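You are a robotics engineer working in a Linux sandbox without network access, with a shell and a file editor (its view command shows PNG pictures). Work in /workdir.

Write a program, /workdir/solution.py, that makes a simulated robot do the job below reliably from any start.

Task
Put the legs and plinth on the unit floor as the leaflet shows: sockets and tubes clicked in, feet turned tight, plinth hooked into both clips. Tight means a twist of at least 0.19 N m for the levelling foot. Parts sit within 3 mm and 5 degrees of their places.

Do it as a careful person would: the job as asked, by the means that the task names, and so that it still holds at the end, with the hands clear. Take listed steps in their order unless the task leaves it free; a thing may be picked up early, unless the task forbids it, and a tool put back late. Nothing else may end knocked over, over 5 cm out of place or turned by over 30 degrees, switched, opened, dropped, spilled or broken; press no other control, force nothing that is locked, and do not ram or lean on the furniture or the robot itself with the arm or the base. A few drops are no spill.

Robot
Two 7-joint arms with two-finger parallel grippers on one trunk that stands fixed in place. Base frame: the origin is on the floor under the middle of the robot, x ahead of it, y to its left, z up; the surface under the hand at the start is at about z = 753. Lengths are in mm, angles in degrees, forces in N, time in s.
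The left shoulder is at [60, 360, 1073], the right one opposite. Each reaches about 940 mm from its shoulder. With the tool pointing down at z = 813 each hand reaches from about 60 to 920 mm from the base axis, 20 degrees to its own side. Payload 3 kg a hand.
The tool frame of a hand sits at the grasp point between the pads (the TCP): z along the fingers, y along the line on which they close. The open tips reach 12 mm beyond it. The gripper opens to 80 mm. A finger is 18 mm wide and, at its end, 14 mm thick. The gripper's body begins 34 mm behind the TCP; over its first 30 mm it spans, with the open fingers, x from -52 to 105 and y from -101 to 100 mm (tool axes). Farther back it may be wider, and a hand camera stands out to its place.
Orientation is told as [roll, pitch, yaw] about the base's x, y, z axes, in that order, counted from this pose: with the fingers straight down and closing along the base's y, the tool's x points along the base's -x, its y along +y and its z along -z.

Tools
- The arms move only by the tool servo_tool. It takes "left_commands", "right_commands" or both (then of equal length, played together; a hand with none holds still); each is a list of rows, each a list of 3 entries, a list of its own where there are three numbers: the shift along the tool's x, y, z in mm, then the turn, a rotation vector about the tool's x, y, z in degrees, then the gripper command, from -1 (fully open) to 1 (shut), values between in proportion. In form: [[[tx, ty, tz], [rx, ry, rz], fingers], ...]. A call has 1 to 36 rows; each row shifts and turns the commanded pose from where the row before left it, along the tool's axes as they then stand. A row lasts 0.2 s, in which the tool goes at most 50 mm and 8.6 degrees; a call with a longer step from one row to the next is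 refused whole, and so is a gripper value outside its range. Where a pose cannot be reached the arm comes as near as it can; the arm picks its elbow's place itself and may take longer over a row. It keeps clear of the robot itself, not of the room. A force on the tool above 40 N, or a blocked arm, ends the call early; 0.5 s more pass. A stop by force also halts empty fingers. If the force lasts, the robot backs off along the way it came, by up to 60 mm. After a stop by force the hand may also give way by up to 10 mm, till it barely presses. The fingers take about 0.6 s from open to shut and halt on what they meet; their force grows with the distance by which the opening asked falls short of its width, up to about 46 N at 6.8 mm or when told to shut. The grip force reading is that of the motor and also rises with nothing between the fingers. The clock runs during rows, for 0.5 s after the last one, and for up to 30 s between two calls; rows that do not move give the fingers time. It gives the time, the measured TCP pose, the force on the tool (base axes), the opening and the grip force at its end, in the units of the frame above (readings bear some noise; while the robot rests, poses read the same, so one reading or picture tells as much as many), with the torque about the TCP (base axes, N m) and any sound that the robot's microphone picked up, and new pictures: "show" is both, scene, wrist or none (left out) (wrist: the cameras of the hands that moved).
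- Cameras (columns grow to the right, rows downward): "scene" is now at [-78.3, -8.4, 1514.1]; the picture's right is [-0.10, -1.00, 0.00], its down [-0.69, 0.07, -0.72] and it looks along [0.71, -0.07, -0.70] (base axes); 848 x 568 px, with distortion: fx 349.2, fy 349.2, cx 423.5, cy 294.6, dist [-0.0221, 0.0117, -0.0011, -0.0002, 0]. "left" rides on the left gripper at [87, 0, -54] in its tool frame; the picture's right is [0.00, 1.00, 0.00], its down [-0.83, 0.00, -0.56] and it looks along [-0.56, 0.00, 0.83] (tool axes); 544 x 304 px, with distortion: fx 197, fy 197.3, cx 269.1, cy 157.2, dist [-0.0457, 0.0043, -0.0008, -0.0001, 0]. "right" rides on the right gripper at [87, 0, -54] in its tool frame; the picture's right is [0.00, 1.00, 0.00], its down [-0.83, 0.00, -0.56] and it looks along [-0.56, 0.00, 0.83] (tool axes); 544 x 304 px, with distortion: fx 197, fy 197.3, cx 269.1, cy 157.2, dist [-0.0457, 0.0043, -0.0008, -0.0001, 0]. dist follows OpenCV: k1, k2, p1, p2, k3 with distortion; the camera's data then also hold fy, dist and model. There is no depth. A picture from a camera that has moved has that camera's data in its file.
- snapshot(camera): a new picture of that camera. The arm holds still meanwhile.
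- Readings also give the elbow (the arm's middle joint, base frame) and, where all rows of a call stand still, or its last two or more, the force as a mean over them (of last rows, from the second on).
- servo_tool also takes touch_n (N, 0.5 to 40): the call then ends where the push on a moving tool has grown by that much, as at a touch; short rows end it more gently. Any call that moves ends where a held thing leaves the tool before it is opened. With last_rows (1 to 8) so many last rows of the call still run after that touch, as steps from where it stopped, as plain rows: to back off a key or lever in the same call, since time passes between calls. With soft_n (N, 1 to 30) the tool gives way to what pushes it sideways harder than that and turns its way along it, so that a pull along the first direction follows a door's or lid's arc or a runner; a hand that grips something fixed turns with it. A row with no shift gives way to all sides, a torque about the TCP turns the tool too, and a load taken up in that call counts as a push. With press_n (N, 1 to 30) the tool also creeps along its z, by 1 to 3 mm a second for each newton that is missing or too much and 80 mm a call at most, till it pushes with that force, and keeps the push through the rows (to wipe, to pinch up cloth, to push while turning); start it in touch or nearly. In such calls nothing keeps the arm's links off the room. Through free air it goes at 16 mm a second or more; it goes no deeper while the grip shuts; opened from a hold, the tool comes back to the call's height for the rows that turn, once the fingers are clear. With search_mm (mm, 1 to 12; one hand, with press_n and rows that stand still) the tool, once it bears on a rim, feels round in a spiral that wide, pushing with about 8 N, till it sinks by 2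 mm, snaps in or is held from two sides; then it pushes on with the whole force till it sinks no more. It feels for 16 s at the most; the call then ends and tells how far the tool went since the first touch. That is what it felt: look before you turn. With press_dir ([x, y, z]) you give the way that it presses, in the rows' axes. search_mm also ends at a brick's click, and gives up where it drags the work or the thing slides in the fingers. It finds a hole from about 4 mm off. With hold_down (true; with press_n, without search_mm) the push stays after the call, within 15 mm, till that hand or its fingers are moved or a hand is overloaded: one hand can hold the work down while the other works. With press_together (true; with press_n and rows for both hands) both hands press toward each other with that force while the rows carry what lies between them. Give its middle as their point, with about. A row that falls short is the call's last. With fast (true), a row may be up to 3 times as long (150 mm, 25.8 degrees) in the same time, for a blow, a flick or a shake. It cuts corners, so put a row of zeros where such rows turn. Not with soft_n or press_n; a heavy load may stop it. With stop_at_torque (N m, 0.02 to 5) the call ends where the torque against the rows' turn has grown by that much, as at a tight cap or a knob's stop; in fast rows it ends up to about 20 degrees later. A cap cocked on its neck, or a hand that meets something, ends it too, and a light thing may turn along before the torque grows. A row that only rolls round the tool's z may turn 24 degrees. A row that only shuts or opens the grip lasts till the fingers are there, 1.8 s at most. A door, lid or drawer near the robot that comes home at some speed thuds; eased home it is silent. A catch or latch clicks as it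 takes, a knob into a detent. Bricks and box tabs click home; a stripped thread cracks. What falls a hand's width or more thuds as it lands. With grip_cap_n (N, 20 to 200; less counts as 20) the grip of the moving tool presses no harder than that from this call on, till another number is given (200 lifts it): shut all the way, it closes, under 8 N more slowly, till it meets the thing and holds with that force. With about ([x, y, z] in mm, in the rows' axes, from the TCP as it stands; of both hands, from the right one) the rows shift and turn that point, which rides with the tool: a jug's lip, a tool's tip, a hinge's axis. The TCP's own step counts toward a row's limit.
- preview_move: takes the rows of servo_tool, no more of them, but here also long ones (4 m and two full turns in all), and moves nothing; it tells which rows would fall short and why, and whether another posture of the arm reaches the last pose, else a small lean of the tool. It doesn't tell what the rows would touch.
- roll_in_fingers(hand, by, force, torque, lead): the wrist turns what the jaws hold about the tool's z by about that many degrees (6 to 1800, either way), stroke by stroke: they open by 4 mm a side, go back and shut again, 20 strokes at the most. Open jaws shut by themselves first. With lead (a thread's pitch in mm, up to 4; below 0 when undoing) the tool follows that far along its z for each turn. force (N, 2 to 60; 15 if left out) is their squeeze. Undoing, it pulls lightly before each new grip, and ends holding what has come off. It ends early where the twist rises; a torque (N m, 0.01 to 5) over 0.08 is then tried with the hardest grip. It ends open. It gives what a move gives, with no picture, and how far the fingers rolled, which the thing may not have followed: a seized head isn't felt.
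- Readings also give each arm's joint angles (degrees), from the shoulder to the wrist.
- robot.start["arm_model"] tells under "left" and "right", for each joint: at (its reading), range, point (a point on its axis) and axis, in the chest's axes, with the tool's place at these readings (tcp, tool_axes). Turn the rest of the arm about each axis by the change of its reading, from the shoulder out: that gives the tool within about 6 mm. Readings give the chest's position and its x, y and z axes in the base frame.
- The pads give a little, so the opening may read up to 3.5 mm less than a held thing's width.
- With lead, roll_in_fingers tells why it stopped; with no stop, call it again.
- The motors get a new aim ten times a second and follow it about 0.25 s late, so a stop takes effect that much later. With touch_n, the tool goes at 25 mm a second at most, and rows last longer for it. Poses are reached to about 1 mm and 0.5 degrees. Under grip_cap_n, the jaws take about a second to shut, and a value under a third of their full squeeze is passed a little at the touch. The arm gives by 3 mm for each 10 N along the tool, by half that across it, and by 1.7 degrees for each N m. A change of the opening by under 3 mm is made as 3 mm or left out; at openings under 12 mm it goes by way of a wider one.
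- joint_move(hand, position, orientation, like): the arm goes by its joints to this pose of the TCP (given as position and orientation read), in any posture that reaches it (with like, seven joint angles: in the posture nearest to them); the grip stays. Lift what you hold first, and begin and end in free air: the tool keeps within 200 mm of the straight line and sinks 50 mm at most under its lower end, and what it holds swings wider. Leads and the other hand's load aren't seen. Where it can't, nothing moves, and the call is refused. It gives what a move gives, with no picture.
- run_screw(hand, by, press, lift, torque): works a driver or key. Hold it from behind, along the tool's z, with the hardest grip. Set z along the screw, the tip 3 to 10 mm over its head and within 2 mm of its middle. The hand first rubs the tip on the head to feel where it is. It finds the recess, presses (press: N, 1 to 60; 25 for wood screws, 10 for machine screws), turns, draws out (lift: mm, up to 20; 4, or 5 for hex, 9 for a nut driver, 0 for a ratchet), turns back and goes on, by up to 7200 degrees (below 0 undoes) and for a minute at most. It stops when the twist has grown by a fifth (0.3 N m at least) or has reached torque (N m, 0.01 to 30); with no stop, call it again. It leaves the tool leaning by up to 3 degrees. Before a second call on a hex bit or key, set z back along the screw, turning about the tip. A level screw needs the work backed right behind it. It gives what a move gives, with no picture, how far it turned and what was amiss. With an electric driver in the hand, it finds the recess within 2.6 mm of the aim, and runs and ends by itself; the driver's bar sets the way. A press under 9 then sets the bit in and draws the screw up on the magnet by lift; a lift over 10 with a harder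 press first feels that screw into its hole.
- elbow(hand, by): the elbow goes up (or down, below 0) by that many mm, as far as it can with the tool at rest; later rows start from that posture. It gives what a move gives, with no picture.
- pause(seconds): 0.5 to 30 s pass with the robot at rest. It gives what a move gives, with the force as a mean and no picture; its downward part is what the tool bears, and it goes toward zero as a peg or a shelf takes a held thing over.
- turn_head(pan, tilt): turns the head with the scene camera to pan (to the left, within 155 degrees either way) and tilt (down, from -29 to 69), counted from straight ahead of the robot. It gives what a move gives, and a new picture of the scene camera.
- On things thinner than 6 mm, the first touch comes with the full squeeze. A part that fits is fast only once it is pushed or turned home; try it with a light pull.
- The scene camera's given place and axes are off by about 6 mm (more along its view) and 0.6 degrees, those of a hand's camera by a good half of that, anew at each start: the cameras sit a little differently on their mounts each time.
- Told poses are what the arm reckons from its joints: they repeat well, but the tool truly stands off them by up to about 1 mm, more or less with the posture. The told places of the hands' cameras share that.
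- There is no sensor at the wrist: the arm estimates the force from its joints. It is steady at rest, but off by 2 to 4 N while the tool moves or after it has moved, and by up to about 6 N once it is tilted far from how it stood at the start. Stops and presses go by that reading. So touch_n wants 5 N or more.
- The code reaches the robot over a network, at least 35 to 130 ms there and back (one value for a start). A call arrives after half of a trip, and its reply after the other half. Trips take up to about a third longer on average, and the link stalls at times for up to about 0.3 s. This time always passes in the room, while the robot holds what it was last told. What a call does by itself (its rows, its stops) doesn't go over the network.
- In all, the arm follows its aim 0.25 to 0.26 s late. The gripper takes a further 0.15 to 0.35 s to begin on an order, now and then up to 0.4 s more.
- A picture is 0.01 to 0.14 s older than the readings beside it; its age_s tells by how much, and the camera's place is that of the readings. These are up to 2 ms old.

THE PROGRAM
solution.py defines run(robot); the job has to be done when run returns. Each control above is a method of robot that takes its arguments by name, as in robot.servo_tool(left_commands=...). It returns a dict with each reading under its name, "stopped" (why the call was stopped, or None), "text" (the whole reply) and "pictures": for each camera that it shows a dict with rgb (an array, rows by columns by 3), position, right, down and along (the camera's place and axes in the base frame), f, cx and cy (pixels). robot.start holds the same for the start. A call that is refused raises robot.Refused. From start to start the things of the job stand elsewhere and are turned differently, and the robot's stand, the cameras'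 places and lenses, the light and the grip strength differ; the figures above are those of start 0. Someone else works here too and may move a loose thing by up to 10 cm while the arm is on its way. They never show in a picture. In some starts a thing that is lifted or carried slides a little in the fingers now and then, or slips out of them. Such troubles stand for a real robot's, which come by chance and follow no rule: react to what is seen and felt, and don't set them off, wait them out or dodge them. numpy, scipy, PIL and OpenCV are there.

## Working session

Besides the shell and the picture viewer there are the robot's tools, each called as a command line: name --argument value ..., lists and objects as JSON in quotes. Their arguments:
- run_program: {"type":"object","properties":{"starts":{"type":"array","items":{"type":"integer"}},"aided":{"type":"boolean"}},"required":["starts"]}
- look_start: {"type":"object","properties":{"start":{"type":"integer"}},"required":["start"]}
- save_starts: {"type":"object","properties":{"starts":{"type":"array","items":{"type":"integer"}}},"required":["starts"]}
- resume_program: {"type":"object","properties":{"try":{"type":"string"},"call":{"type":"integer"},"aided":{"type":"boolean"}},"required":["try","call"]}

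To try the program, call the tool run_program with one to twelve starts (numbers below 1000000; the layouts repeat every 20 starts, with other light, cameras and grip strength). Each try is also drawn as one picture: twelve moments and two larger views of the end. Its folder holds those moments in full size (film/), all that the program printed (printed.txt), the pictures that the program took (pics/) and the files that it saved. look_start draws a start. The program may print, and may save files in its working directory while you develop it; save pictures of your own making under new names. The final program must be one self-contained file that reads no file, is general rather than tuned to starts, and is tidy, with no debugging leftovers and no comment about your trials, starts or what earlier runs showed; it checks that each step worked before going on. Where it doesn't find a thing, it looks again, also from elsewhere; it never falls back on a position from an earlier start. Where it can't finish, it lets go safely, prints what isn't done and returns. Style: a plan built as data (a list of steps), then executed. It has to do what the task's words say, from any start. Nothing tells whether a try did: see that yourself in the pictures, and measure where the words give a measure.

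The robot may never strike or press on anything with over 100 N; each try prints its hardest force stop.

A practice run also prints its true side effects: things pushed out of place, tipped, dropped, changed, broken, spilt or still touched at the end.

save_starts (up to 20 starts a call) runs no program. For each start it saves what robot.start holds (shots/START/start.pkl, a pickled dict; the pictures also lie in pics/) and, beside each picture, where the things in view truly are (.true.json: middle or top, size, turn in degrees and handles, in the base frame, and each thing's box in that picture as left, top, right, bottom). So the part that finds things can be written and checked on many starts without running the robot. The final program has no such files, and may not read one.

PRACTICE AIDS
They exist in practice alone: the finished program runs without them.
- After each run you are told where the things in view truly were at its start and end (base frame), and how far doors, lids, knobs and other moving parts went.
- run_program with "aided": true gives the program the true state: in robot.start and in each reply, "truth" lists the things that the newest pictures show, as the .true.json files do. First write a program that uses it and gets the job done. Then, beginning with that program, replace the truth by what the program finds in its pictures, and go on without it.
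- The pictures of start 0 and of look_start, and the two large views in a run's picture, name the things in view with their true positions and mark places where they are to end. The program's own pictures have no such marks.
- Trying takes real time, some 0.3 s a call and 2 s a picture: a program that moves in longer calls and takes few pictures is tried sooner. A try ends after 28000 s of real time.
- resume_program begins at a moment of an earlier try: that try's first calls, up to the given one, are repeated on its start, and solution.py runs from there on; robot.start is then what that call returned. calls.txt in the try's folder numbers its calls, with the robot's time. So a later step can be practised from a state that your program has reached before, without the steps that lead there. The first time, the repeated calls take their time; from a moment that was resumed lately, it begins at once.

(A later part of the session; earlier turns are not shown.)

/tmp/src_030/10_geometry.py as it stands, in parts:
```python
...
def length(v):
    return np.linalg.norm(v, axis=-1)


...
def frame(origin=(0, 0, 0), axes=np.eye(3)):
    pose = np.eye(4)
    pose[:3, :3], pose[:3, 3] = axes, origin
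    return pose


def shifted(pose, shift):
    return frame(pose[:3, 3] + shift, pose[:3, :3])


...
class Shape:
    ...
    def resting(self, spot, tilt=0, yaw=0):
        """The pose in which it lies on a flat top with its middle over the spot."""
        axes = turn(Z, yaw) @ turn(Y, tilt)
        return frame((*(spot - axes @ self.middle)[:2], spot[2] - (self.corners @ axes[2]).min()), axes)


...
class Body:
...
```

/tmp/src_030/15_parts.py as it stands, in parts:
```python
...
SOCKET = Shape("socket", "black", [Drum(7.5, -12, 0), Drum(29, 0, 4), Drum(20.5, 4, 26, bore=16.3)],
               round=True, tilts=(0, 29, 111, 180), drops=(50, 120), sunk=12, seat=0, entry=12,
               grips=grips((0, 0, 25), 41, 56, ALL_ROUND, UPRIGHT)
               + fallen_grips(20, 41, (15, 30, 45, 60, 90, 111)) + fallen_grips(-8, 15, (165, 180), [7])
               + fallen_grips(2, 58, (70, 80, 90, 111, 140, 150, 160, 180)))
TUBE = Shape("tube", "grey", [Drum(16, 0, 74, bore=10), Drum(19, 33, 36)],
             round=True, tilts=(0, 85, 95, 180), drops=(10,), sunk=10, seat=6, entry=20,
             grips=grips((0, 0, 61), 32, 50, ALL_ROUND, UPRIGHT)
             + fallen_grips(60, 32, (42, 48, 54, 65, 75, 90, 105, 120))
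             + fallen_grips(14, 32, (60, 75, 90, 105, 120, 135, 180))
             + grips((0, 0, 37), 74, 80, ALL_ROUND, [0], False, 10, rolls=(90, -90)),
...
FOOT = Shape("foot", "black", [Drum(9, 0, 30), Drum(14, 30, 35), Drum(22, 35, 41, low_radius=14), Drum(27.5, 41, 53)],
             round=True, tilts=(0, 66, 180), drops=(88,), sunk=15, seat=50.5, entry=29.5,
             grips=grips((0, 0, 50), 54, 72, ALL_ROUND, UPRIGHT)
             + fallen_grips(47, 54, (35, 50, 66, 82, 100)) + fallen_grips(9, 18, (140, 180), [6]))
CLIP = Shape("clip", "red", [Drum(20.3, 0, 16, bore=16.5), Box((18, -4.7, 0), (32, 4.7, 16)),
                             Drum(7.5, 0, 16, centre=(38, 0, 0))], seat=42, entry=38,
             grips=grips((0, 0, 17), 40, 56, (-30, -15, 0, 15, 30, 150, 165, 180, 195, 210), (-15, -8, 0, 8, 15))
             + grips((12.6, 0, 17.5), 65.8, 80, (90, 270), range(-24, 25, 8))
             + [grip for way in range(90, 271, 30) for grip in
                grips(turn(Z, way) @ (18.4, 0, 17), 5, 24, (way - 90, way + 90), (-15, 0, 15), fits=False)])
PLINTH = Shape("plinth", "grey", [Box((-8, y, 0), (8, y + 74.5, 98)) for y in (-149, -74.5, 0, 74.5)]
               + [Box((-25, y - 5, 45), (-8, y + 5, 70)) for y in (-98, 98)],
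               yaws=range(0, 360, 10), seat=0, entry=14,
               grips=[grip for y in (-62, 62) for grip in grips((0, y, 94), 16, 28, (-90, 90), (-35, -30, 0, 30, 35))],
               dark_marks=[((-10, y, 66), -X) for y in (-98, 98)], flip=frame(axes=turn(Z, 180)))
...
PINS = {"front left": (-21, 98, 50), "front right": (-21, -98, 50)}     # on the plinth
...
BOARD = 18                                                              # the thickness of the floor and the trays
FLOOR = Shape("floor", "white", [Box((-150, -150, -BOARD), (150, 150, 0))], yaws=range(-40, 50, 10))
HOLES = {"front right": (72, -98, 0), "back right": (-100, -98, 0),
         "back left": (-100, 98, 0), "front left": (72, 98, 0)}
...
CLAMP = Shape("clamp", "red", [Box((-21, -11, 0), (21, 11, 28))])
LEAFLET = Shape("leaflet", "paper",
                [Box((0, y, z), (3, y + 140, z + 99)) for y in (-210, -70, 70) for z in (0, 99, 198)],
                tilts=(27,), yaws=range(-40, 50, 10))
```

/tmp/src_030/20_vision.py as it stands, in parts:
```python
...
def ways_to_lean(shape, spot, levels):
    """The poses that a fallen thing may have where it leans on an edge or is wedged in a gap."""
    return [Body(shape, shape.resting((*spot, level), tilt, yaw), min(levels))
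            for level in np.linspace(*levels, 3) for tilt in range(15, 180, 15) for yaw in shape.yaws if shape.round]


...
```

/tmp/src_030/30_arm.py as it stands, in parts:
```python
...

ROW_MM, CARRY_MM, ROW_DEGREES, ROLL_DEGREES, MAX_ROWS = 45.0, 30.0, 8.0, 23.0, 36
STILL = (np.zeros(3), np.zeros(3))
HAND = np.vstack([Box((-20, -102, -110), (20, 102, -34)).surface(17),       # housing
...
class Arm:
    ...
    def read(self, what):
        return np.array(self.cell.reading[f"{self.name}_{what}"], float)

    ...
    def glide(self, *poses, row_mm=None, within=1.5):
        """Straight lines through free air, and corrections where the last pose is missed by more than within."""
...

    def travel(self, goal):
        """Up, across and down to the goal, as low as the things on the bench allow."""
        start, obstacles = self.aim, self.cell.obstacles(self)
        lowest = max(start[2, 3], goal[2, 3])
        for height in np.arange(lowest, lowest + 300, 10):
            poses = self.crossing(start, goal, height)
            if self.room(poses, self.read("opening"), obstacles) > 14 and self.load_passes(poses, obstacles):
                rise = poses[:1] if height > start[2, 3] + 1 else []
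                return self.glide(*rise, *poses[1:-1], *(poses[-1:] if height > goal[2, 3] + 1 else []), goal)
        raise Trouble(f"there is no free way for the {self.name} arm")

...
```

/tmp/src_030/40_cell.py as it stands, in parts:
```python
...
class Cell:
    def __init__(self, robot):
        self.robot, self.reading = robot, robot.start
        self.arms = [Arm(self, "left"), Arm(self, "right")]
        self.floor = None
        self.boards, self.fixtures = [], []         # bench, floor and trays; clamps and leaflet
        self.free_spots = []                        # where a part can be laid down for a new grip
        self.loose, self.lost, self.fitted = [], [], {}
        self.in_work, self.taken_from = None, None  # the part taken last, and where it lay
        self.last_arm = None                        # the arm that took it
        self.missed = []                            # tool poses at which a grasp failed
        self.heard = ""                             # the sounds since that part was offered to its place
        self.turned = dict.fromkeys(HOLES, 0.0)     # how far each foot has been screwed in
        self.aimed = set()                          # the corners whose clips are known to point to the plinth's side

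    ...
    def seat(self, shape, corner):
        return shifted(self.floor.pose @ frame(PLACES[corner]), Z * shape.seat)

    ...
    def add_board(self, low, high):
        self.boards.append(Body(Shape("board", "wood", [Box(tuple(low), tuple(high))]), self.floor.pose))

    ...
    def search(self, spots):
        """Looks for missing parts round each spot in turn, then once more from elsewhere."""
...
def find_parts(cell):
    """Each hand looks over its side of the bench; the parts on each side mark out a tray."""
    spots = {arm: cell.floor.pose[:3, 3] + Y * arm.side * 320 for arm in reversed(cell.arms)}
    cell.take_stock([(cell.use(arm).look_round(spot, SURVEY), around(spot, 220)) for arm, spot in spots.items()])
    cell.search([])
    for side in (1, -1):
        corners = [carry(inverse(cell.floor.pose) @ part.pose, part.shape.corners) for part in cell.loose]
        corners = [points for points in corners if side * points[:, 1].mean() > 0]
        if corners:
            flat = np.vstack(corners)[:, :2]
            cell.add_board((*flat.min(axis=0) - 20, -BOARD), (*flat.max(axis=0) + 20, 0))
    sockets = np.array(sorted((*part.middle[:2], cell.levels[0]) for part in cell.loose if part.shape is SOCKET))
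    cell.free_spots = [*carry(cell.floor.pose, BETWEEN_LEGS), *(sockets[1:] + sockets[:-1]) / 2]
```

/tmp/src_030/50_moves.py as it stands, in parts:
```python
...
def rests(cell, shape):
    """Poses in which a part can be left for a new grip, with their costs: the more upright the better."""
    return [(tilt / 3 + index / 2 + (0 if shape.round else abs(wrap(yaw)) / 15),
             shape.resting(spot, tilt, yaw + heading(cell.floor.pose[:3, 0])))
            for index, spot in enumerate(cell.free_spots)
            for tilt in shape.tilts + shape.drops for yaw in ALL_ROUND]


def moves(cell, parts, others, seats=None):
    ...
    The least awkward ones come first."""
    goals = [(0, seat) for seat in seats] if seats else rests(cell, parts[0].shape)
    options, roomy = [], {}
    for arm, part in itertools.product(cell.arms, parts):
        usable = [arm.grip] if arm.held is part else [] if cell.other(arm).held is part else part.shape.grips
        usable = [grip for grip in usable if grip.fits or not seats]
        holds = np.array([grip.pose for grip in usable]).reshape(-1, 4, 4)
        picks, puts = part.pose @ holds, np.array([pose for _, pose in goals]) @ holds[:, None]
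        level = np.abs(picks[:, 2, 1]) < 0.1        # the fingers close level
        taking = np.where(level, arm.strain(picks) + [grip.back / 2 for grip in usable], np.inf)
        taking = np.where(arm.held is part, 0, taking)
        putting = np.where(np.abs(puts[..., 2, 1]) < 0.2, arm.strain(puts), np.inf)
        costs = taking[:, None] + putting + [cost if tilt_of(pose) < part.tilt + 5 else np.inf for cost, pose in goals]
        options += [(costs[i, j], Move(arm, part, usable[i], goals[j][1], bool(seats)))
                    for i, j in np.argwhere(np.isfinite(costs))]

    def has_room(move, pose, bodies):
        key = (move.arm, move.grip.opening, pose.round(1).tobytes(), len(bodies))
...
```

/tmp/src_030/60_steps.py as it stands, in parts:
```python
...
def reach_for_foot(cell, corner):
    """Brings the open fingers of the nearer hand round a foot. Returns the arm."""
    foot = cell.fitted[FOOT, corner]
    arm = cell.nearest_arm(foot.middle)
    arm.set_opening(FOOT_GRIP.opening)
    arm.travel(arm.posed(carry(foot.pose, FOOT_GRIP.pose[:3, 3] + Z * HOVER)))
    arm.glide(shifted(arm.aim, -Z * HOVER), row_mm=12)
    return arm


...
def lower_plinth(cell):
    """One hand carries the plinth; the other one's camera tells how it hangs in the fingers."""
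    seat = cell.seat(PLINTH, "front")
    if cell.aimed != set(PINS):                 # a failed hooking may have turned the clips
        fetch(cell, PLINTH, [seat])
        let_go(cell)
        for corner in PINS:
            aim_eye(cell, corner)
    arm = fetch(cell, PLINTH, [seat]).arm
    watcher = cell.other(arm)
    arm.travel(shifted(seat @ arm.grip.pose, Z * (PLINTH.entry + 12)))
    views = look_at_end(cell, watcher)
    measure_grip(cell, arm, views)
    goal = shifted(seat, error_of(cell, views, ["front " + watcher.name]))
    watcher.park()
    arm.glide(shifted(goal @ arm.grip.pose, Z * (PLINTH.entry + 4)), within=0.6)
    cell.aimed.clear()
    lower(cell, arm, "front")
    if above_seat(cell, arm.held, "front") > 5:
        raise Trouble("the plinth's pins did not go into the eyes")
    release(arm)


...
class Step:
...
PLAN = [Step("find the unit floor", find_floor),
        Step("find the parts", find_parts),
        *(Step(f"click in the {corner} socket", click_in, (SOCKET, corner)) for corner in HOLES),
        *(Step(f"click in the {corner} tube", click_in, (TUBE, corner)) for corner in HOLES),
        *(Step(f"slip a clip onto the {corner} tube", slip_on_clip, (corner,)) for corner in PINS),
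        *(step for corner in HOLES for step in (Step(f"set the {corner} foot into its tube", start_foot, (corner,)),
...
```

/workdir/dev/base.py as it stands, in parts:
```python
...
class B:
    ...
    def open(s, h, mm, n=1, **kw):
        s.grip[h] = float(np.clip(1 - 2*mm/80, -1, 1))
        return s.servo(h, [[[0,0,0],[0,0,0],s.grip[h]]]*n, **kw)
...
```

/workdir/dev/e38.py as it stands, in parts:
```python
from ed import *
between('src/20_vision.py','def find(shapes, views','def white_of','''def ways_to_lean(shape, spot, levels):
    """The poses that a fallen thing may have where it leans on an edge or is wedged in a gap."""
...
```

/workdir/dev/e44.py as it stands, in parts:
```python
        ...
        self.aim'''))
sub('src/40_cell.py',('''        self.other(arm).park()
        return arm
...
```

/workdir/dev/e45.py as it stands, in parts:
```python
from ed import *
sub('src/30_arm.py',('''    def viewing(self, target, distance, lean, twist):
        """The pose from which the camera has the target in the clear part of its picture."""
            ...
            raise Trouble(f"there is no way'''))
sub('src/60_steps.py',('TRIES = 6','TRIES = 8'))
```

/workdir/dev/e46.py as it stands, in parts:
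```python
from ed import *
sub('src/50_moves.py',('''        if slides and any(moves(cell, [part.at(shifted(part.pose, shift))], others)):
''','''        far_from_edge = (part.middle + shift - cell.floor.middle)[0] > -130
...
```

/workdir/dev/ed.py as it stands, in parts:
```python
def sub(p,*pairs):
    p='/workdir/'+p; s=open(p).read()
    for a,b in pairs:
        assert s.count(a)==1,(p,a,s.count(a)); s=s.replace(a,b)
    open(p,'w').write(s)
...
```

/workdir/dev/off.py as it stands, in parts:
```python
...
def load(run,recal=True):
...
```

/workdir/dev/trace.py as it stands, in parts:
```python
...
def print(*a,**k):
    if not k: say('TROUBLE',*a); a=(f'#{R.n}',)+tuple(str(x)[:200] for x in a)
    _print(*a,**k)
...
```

```bash
cd /workdir; cat > /tmp/e.py <<'E'
import sys; sys.path.insert(0,'/workdir/dev')
from ed import *
sub('src/30_arm.py',
('''    def travel(self, goal):
''','''    def travel(self, goal, row_mm=None):
'''),
('''                rise = poses[:1] if height > start[2, 3] + 1 else []
                return self.glide(*rise, *poses[1:-1], *(poses[-1:] if height > goal[2, 3] + 1 else []), goal)
''','''                first, last = ([pose] if height > end[2, 3] + 1 else []
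                               for pose, end in ((poses[0], start), (poses[-1], goal)))
                return self.glide(*first, *poses[1:-1], *last, goal, row_mm=row_mm)
'''))
sub('src/40_cell.py',
('''        self.free_spots = []                        # where a part can be laid down for a new grip
''','''        self.free_spots = []                        # where a part can be laid down for a new grip
        self.plinth_rest = None                     # the same for the plinth, out of the hands' way
'''),
('''*(sockets[1:] + sockets[:-1]) / 2]
''','''*(sockets[1:] + sockets[:-1]) / 2]
    cell.plinth_rest = next(part for part in cell.loose if part.shape is PLINTH).pose @ frame(-70 * X)
'''))
sub('src/50_moves.py',
('''the more upright the better."""
''','''the more upright the better."""
    if shape is PLINTH:
        return [(0, cell.plinth_rest)]
'''),
('''        level = np.abs(picks[:, 2, 1]) < 0.1        # the fingers close level
''','''        level = np.abs(picks[:, 2, 1]) < (0.7 if part.shape is PLINTH else 0.1)     # the fingers close level enough
'''))
sub('src/20_vision.py',
('''    return [Body(shape, shape.resting((*spot, level), tilt, yaw), min(levels))
            for level in np.linspace(*levels, 3) for tilt in range(15, 180, 15) for yaw in shape.yaws if shape.round]
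''','''    return [Body(shape, shape.resting((*spot, level), tilt, yaw), min(levels)) for level in np.linspace(*levels, 3)
            for tilt in range(15, 180 if shape.round else 50, 15) for yaw in shape.yaws]
'''))
sub('src/60_steps.py',
('''    """One hand carries the plinth; the other one's camera tells how it hangs in the fingers."""
''','''    """One hand carries the plinth, slowly, low and along the legs' fronts, as a fall would topple it.

    The other hand's camera tells how it hangs in the fingers."""
'''),
('''    arm.travel(shifted(seat @ arm.grip.pose, Z * (PLINTH.entry + 12)))
''','''    hover = frame(Z * (PLINTH.entry + 12))
    arm.travel(seat @ frame((20, arm.side * 330, 0)) @ hover @ arm.grip.pose, GENTLE_MM)
    arm.glide(seat @ frame((4, arm.side * 25, 0)) @ hover @ arm.grip.pose, row_mm=GENTLE_MM)
'''),
('''    arm.glide(shifted(goal @ arm.grip.pose, Z * (PLINTH.entry + 4)), within=0.6)
''','''    arm.glide(goal @ hover @ arm.grip.pose, shifted(goal @ arm.grip.pose, Z * (PLINTH.entry + 4)), within=0.6)
'''))
sub('src/30_arm.py',('ROW_MM, CARRY_MM, ROW_DEGREES, ROLL_DEGREES, MAX_ROWS = 45.0, 30.0, 8.0, 23.0, 36\n','ROW_MM, CARRY_MM, GENTLE_MM, ROW_DEGREES, ROLL_DEGREES, MAX_ROWS = 45.0, 30.0, 12.0, 8.0, 23.0, 36\n'))
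E
python3 /tmp/e.py; sed -i 's/row_mm=12)/row_mm=GENTLE_MM)/' src/60_steps.py; grep -n "row_mm" src/*.py
cat > dev/mkres.py <<'E'
"""mkres.py RUN: writes dev/res.py, which rebuilds the cell at the plinth step of that run"""
import sys,pickle,re,base64,numpy as np
run=sys.argv[1]; D=f'/workdir/runs/{run}/'; log=open(D+'log.txt').read()
start=pickle.load(open(D+'start.pkl','rb')); start={k:v for k,v in start.items() if k not in('pictures','truth')}
C=pickle.load(open(D+'cams.pkl','rb')); F=pickle.load(open(D+'fits.pkl','rb'))
f=[f for f in F if f['shape']=='plinth'][0]
state=dict(start=start,cams={k:(w.tolist(),x.tolist()) for k,(w,x) in C['cams'].items()},floor=C['floor'].tolist(),things=[(n,p.tolist(),float(g)) for n,p,g in f['things']],plinth=(f['pose'].tolist(),float(f['ground'])))
print('call',re.search(r'STEP hook.*# (\d+)',log)[1])
open('/workdir/dev/res.py','w').write(f'''
# ---- dev only: begin at the plinth step
import base64
STATE=pickle.loads(base64.b64decode({base64.b64encode(pickle.dumps(state))!r}))
def restore(cell):
    cell.floor=Body(FLOOR,np.array(STATE['floor'])); cell.floor.ground=cell.floor.pose[2,3]-BOARD; cell.boards=[cell.floor]
    cell.add_board((-3000,-3000,-100),(3000,3000,-BOARD)); cell.add_board((-170,213,-18),(184,400,0)); cell.add_board((-165,-428,-18),(175,-200,0))
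    for a in cell.arms: a.camera.white,a.camera.fix=map(np.array,STATE['cams'][a.name]); a.posture=STATE['start'][a.name+'_joint angles']
    SH={{s.name:s for s in (SOCKET,TUBE,FOOT,CLIP,PLINTH,CLAMP,LEAFLET)}}
    for n,p,g in STATE['things']:
        b=Body(SH[n],np.array(p),g)
        if n in('clamp','leaflet'): cell.fixtures.append(b)
        else: cell.fitted[b.shape,min(HOLES,key=lambda k:length((cell.seat(b.shape,k)-b.pose)[:2,3]))]=b
    cell.loose=[Body(PLINTH,np.array(STATE['plinth'][0]),STATE['plinth'][1])]; cell.plinth_rest=cell.loose[0].pose@frame(-70*X)
    cell.aimed=set(PINS); cell.turned=dict.fromkeys(HOLES,1500.)
PLAN[:]=[Step('restore',restore)]+PLAN[-2:]
_run3=run
def run(robot):
    class W:
        Refused=robot.Refused; start={{**STATE['start'],**robot.start,'arm_model':STATE['start']['arm_model']}}
        def __getattr__(s,n): return getattr(robot,n)
    _run3(W())
''')
E
python3 dev/mkres.py 030_start33; sed -n 710,716p runs/030_start33/calls.txt; dev/mk.sh trace dev/res.py
```

```text
src/30_arm.py:152:    def steps_through(self, poses, row_mm):
src/30_arm.py:156:            count = int(np.ceil(max(length(shift) / row_mm, length(rotation) / ROW_DEGREES, 0.1)))
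src/30_arm.py:161:    def glide(self, *poses, row_mm=None, within=1.5):
src/30_arm.py:164:            steps = self.steps_through(poses, row_mm or (CARRY_MM if self.held else ROW_MM)) + [STILL]
src/30_arm.py:176:    def travel(self, goal, row_mm=None):
src/30_arm.py:185:                return self.glide(*first, *poses[1:-1], *last, goal, row_mm=row_mm)
src/60_steps.py:114:    arm.glide(shifted(arm.aim, -Z * HOVER), row_mm=GENTLE_MM)
src/60_steps.py:258:    arm.glide(seat @ frame((4, arm.side * 25, 0)) @ hover @ arm.grip.pose, row_mm=GENTLE_MM)
src/60_steps.py:308:            arm.glide(shifted(arm.aim, Z * 45), row_mm=GENTLE_MM)
call 714
710 1152.2 s servo_tool
711 1153.9 s servo_tool
712 1155.1 s servo_tool
713 1156.1 s servo_tool
714 1156.1 s snapshot
715 1156.3 s preview_move
716 1158.2 s servo_tool
1755 solution.py
```

```bash
cd /workdir && ls && wc -l src/*.py && cat src/10_geometry.py src/15_parts.py
```

```text
dev
pics
runs
shots
solution.py
src
src_old
start0
  209 src/10_geometry.py
   70 src/15_parts.py
  366 src/20_vision.py
  249 src/30_arm.py
  191 src/40_cell.py
  212 src/50_moves.py
  357 src/60_steps.py
 1654 total
"""Fits the legs and the plinth to a kitchen unit's floor.

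The parts are found by laying the outlines of simple models on the edges in the hand cameras' pictures. Each one is
taken with a grip that suits both where it lies and where it goes, lined up by a picture of it and its place, pressed
home by feel and looked at once more. PLAN, at the end, lists the steps.
"""
import itertools
from dataclasses import dataclass, field, replace
from functools import cached_property

import cv2
import numpy as np
from scipy.ndimage import gaussian_filter, map_coordinates, maximum_filter
from scipy.optimize import least_squares
from scipy.spatial.transform import Rotation

# ---------------------------------------------------------------------------- geometry
# Lengths are in mm and angles in degrees. A pose is a 4 x 4 matrix.

X, Y, Z = np.eye(3)
inverse = np.linalg.inv


def length(v):
    return np.linalg.norm(v, axis=-1)


def unit(v):
    return v / length(v)[..., None]


def turn(axis, degrees):
    return Rotation.from_rotvec(np.multiply(axis, degrees), degrees=True).as_matrix()


def frame(origin=(0, 0, 0), axes=np.eye(3)):
    pose = np.eye(4)
    pose[:3, :3], pose[:3, 3] = axes, origin
    return pose


def shifted(pose, shift):
    return frame(pose[:3, 3] + shift, pose[:3, :3])


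def spun(pose, degrees):
    return pose @ frame(axes=turn(Z, degrees))


def carry(pose, points):
    return np.asarray(points, float) @ pose[:3, :3].T + pose[:3, 3]


def difference(a, b):
    """The shift and the rotation vector that take pose a to pose b, in the axes of a."""
    step = inverse(a) @ b
    return step[:3, 3], Rotation.from_matrix(step[:3, :3]).as_rotvec(degrees=True)


def axes_along(z, x_hint):
    z = unit(z)
    x = unit(x_hint - z * (x_hint @ z))
    return np.column_stack([x, np.cross(z, x), z])


def heading(v):
    return np.degrees(np.arctan2(v[..., 1], v[..., 0]))


def wrap(degrees):
    return (degrees + 180) % 360 - 180


def angle_between(a, b):
    return np.degrees(np.arccos(np.clip(unit(a) @ unit(b), -1, 1)))


def tilt_of(pose):
    return angle_between(pose[:3, 2], Z)


def grid(*ticks):
    return np.stack(np.meshgrid(*ticks, indexing="ij"), axis=-1).astype(float)


def circle(radius, z=0.0, count=32):
    angles = np.linspace(0, 2 * np.pi, count, endpoint=False)
    return np.column_stack([radius * np.cos(angles), radius * np.sin(angles), np.full(count, z)])


def spaced(low, high, step):
    return np.linspace(low, high, int(np.ceil(abs(high - low) / step)) + 1)


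@dataclass
class Box:
    low: tuple
    high: tuple

    @cached_property
    def corners(self):
        return grid(*zip(self.low, self.high)).reshape(-1, 3)

    def surface(self, step):
        points = grid(*(spaced(a, b, step) for a, b in zip(self.low, self.high))).reshape(-1, 3)
        return points[(np.isclose(points, self.low) | np.isclose(points, self.high)).any(axis=1)]

    def distance(self, points):
        out = np.maximum(self.low - points, points - self.high)
        return length(np.maximum(out, 0)) + np.minimum(out.max(axis=-1), 0)


@dataclass
class Drum:
    """A cylinder along z; with a bore it is a pipe, with a low radius a cone."""
    radius: float
    low: float
    high: float
    centre: tuple = (0, 0, 0)
    bore: float = -np.inf
    low_radius: float = 0.0

    @cached_property
    def corners(self):
        return np.vstack([circle(self.low_radius or self.radius, self.low),
                          circle(self.radius, self.high)]) + self.centre

    def surface(self, step):
        count = max(6, int(2 * np.pi * self.radius / step))
        return np.vstack([circle(self.radius, z, count) for z in spaced(self.low, self.high, step)]) + self.centre

    def distance(self, points):
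        points = points - self.centre
        r, z = length(points[..., :2]), points[..., 2]
        side, end = np.maximum(r - self.radius, self.bore - r), np.maximum(self.low - z, z - self.high)
        return np.hypot(np.maximum(side, 0), np.maximum(end, 0)) + np.minimum(np.maximum(side, end), 0)


@dataclass(eq=False)
class Shape:
    name: str
    colour: str
    solids: list
    round: bool = False                         # looks the same at any turn about its z
    tilts: tuple = (0,)                         # the tilts at which it comes to rest on a flat top
    drops: tuple = ()                           # further tilts from which, let go, it tips to a more upright one
    yaws: range = range(0, 360, 24)             # the headings to try when looking for it
    sunk: float = 0.0                           # how deep it stands in its tray
    seat: float = 0.0                           # its height over the unit floor when fitted
    entry: float = 0.0                          # how far above that it first meets what takes it
    grips: list = field(default_factory=list)
    dark_marks: tuple = ()                      # points, and the way they face, that tell it from itself flipped
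    flip: np.ndarray = None

    @cached_property
    def corners(self):
        return np.vstack([solid.corners for solid in self.solids])

    @cached_property
    def middle(self):
        return (self.corners.min(axis=0) + self.corners.max(axis=0)) / 2

    @cached_property
    def size(self):
        return float(length(self.corners - self.middle).max())

    @cached_property
    def surface(self):
        return np.vstack([solid.surface(max(12.0, self.size / 8)) for solid in self.solids])

    def resting(self, spot, tilt=0, yaw=0):
        """The pose in which it lies on a flat top with its middle over the spot."""
        axes = turn(Z, yaw) @ turn(Y, tilt)
        return frame((*(spot - axes @ self.middle)[:2], spot[2] - (self.corners @ axes[2]).min()), axes)


@dataclass(eq=False)
class Body:
    shape: Shape
    pose: np.ndarray
    ground: float = -np.inf                     # the height of the top that it stands on or in

    @property
    def middle(self):
        return carry(self.pose, self.shape.middle)

    @property
    def tilt(self):
        return tilt_of(self.pose)

    def at(self, pose):
        return Body(self.shape, pose, self.ground)

    def distance(self, points):
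        local = carry(inverse(self.pose), points)
        return np.min([solid.distance(local) for solid in self.shape.solids], axis=0)


def clearance(points, bodies, enough=30.0):
    """The least distance from the points to the bodies, counted up to enough."""
    low, high = points.min(axis=0), points.max(axis=0)
    for body in bodies:
        middle = body.middle
        if length(middle - np.clip(middle, low, high)) < body.shape.size + enough:
            near = points[length(points - middle) < body.shape.size + enough]
            if len(near):
                enough = min(enough, float(body.distance(near).min()))
    return enough

# ---------------------------------------------------------------------------- the things of the job
# Each part is described as it stands when fitted, with z up and x toward the plinth's side.

FINGERS_DOWN = np.diag([-1.0, 1.0, -1.0])


@dataclass(eq=False)
class Grip:
    pose: np.ndarray                # of the tool, in the part's frame
    width: float
    opening: float                  # of the fingers on their way in and out
    fits: bool                      # the part can be fitted with this grip, not only laid down anew
    back: float                     # how far the tool's middle stays back from the part's axis: the less the surer


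def grips(point, width, opening, spins, pitches, fits=True, back=0, rolls=(0,)):
    return [Grip(frame(point, turn(Z, spin) @ turn(Y, pitch) @ turn(X, roll) @ FINGERS_DOWN) @ frame(-back * Z),
                 width, opening, fits, back) for spin, pitch, roll in itertools.product(spins, pitches, rolls)]


def fallen_grips(height, width, pitches, backs=(6, 13)):
    """Grips across a round part that has fallen over: to carry it as it lies, or to tip it toward upright."""
    return [grip for back in backs for sign in (1, -1) for grip in
            grips((0, 0, height), width, width + 16, ALL_ROUND, np.multiply(sign, pitches), False, back)]


ALL_ROUND, UPRIGHT = range(0, 360, 15), range(-30, 31, 10)
SOCKET = Shape("socket", "black", [Drum(7.5, -12, 0), Drum(29, 0, 4), Drum(20.5, 4, 26, bore=16.3)],
               round=True, tilts=(0, 29, 111, 180), drops=(50, 120), sunk=12, seat=0, entry=12,
               grips=grips((0, 0, 25), 41, 56, ALL_ROUND, UPRIGHT)
               + fallen_grips(20, 41, (15, 30, 45, 60, 90, 111)) + fallen_grips(-8, 15, (165, 180), [7])
               + fallen_grips(2, 58, (70, 80, 90, 111, 140, 150, 160, 180)))
TUBE = Shape("tube", "grey", [Drum(16, 0, 74, bore=10), Drum(19, 33, 36)],
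             round=True, tilts=(0, 85, 95, 180), drops=(10,), sunk=10, seat=6, entry=20,
             grips=grips((0, 0, 61), 32, 50, ALL_ROUND, UPRIGHT)
             + fallen_grips(60, 32, (42, 48, 54, 65, 75, 90, 105, 120))
             + fallen_grips(14, 32, (60, 75, 90, 105, 120, 135, 180))
             + grips((0, 0, 37), 74, 80, ALL_ROUND, [0], False, 10, rolls=(90, -90)),
             dark_marks=[((0, 0, 74), Z)], flip=frame((0, 0, 74), turn(X, 180)))
FOOT = Shape("foot", "black", [Drum(9, 0, 30), Drum(14, 30, 35), Drum(22, 35, 41, low_radius=14), Drum(27.5, 41, 53)],
             round=True, tilts=(0, 66, 180), drops=(88,), sunk=15, seat=50.5, entry=29.5,
             grips=grips((0, 0, 50), 54, 72, ALL_ROUND, UPRIGHT)
             + fallen_grips(47, 54, (35, 50, 66, 82, 100)) + fallen_grips(9, 18, (140, 180), [6]))
CLIP = Shape("clip", "red", [Drum(20.3, 0, 16, bore=16.5), Box((18, -4.7, 0), (32, 4.7, 16)),
                             Drum(7.5, 0, 16, centre=(38, 0, 0))], seat=42, entry=38,
             grips=grips((0, 0, 17), 40, 56, (-30, -15, 0, 15, 30, 150, 165, 180, 195, 210), (-15, -8, 0, 8, 15))
             + grips((12.6, 0, 17.5), 65.8, 80, (90, 270), range(-24, 25, 8))
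             + [grip for way in range(90, 271, 30) for grip in
                grips(turn(Z, way) @ (18.4, 0, 17), 5, 24, (way - 90, way + 90), (-15, 0, 15), fits=False)])
PLINTH = Shape("plinth", "grey", [Box((-8, y, 0), (8, y + 74.5, 98)) for y in (-149, -74.5, 0, 74.5)]
               + [Box((-25, y - 5, 45), (-8, y + 5, 70)) for y in (-98, 98)],
               yaws=range(0, 360, 10), seat=0, entry=14,
               grips=[grip for y in (-62, 62) for grip in grips((0, y, 94), 16, 28, (-90, 90), (-35, -30, 0, 30, 35))],
               dark_marks=[((-10, y, 66), -X) for y in (-98, 98)], flip=frame(axes=turn(Z, 180)))
NEEDED = {PLINTH: 1, SOCKET: 4, FOOT: 4, TUBE: 4, CLIP: 2}
PINS = {"front left": (-21, 98, 50), "front right": (-21, -98, 50)}     # on the plinth
EYE, EYE_STALK = (38, 0, 8), [(x, 0, 8) for x in range(26, 42, 3)]      # on a clip

BOARD = 18                                                              # the thickness of the floor and the trays
FLOOR = Shape("floor", "white", [Box((-150, -150, -BOARD), (150, 150, 0))], yaws=range(-40, 50, 10))
HOLES = {"front right": (72, -98, 0), "back right": (-100, -98, 0),
         "back left": (-100, 98, 0), "front left": (72, 98, 0)}
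PLACES = {**HOLES, "front": (131, 0, 0)}
HOLE = Shape("hole", "dark", [Drum(8, -0.1, 0)], round=True)
HOLE_PATTERN = Shape("holes", "dark", [Drum(8, -0.1, 0, centre=place) for place in HOLES.values()])
CLAMP = Shape("clamp", "red", [Box((-21, -11, 0), (21, 11, 28))])
LEAFLET = Shape("leaflet", "paper",
                [Box((0, y, z), (3, y + 140, z + 99)) for y in (-210, -70, 70) for z in (0, 99, 198)],
                tilts=(27,), yaws=range(-40, 50, 10))
```

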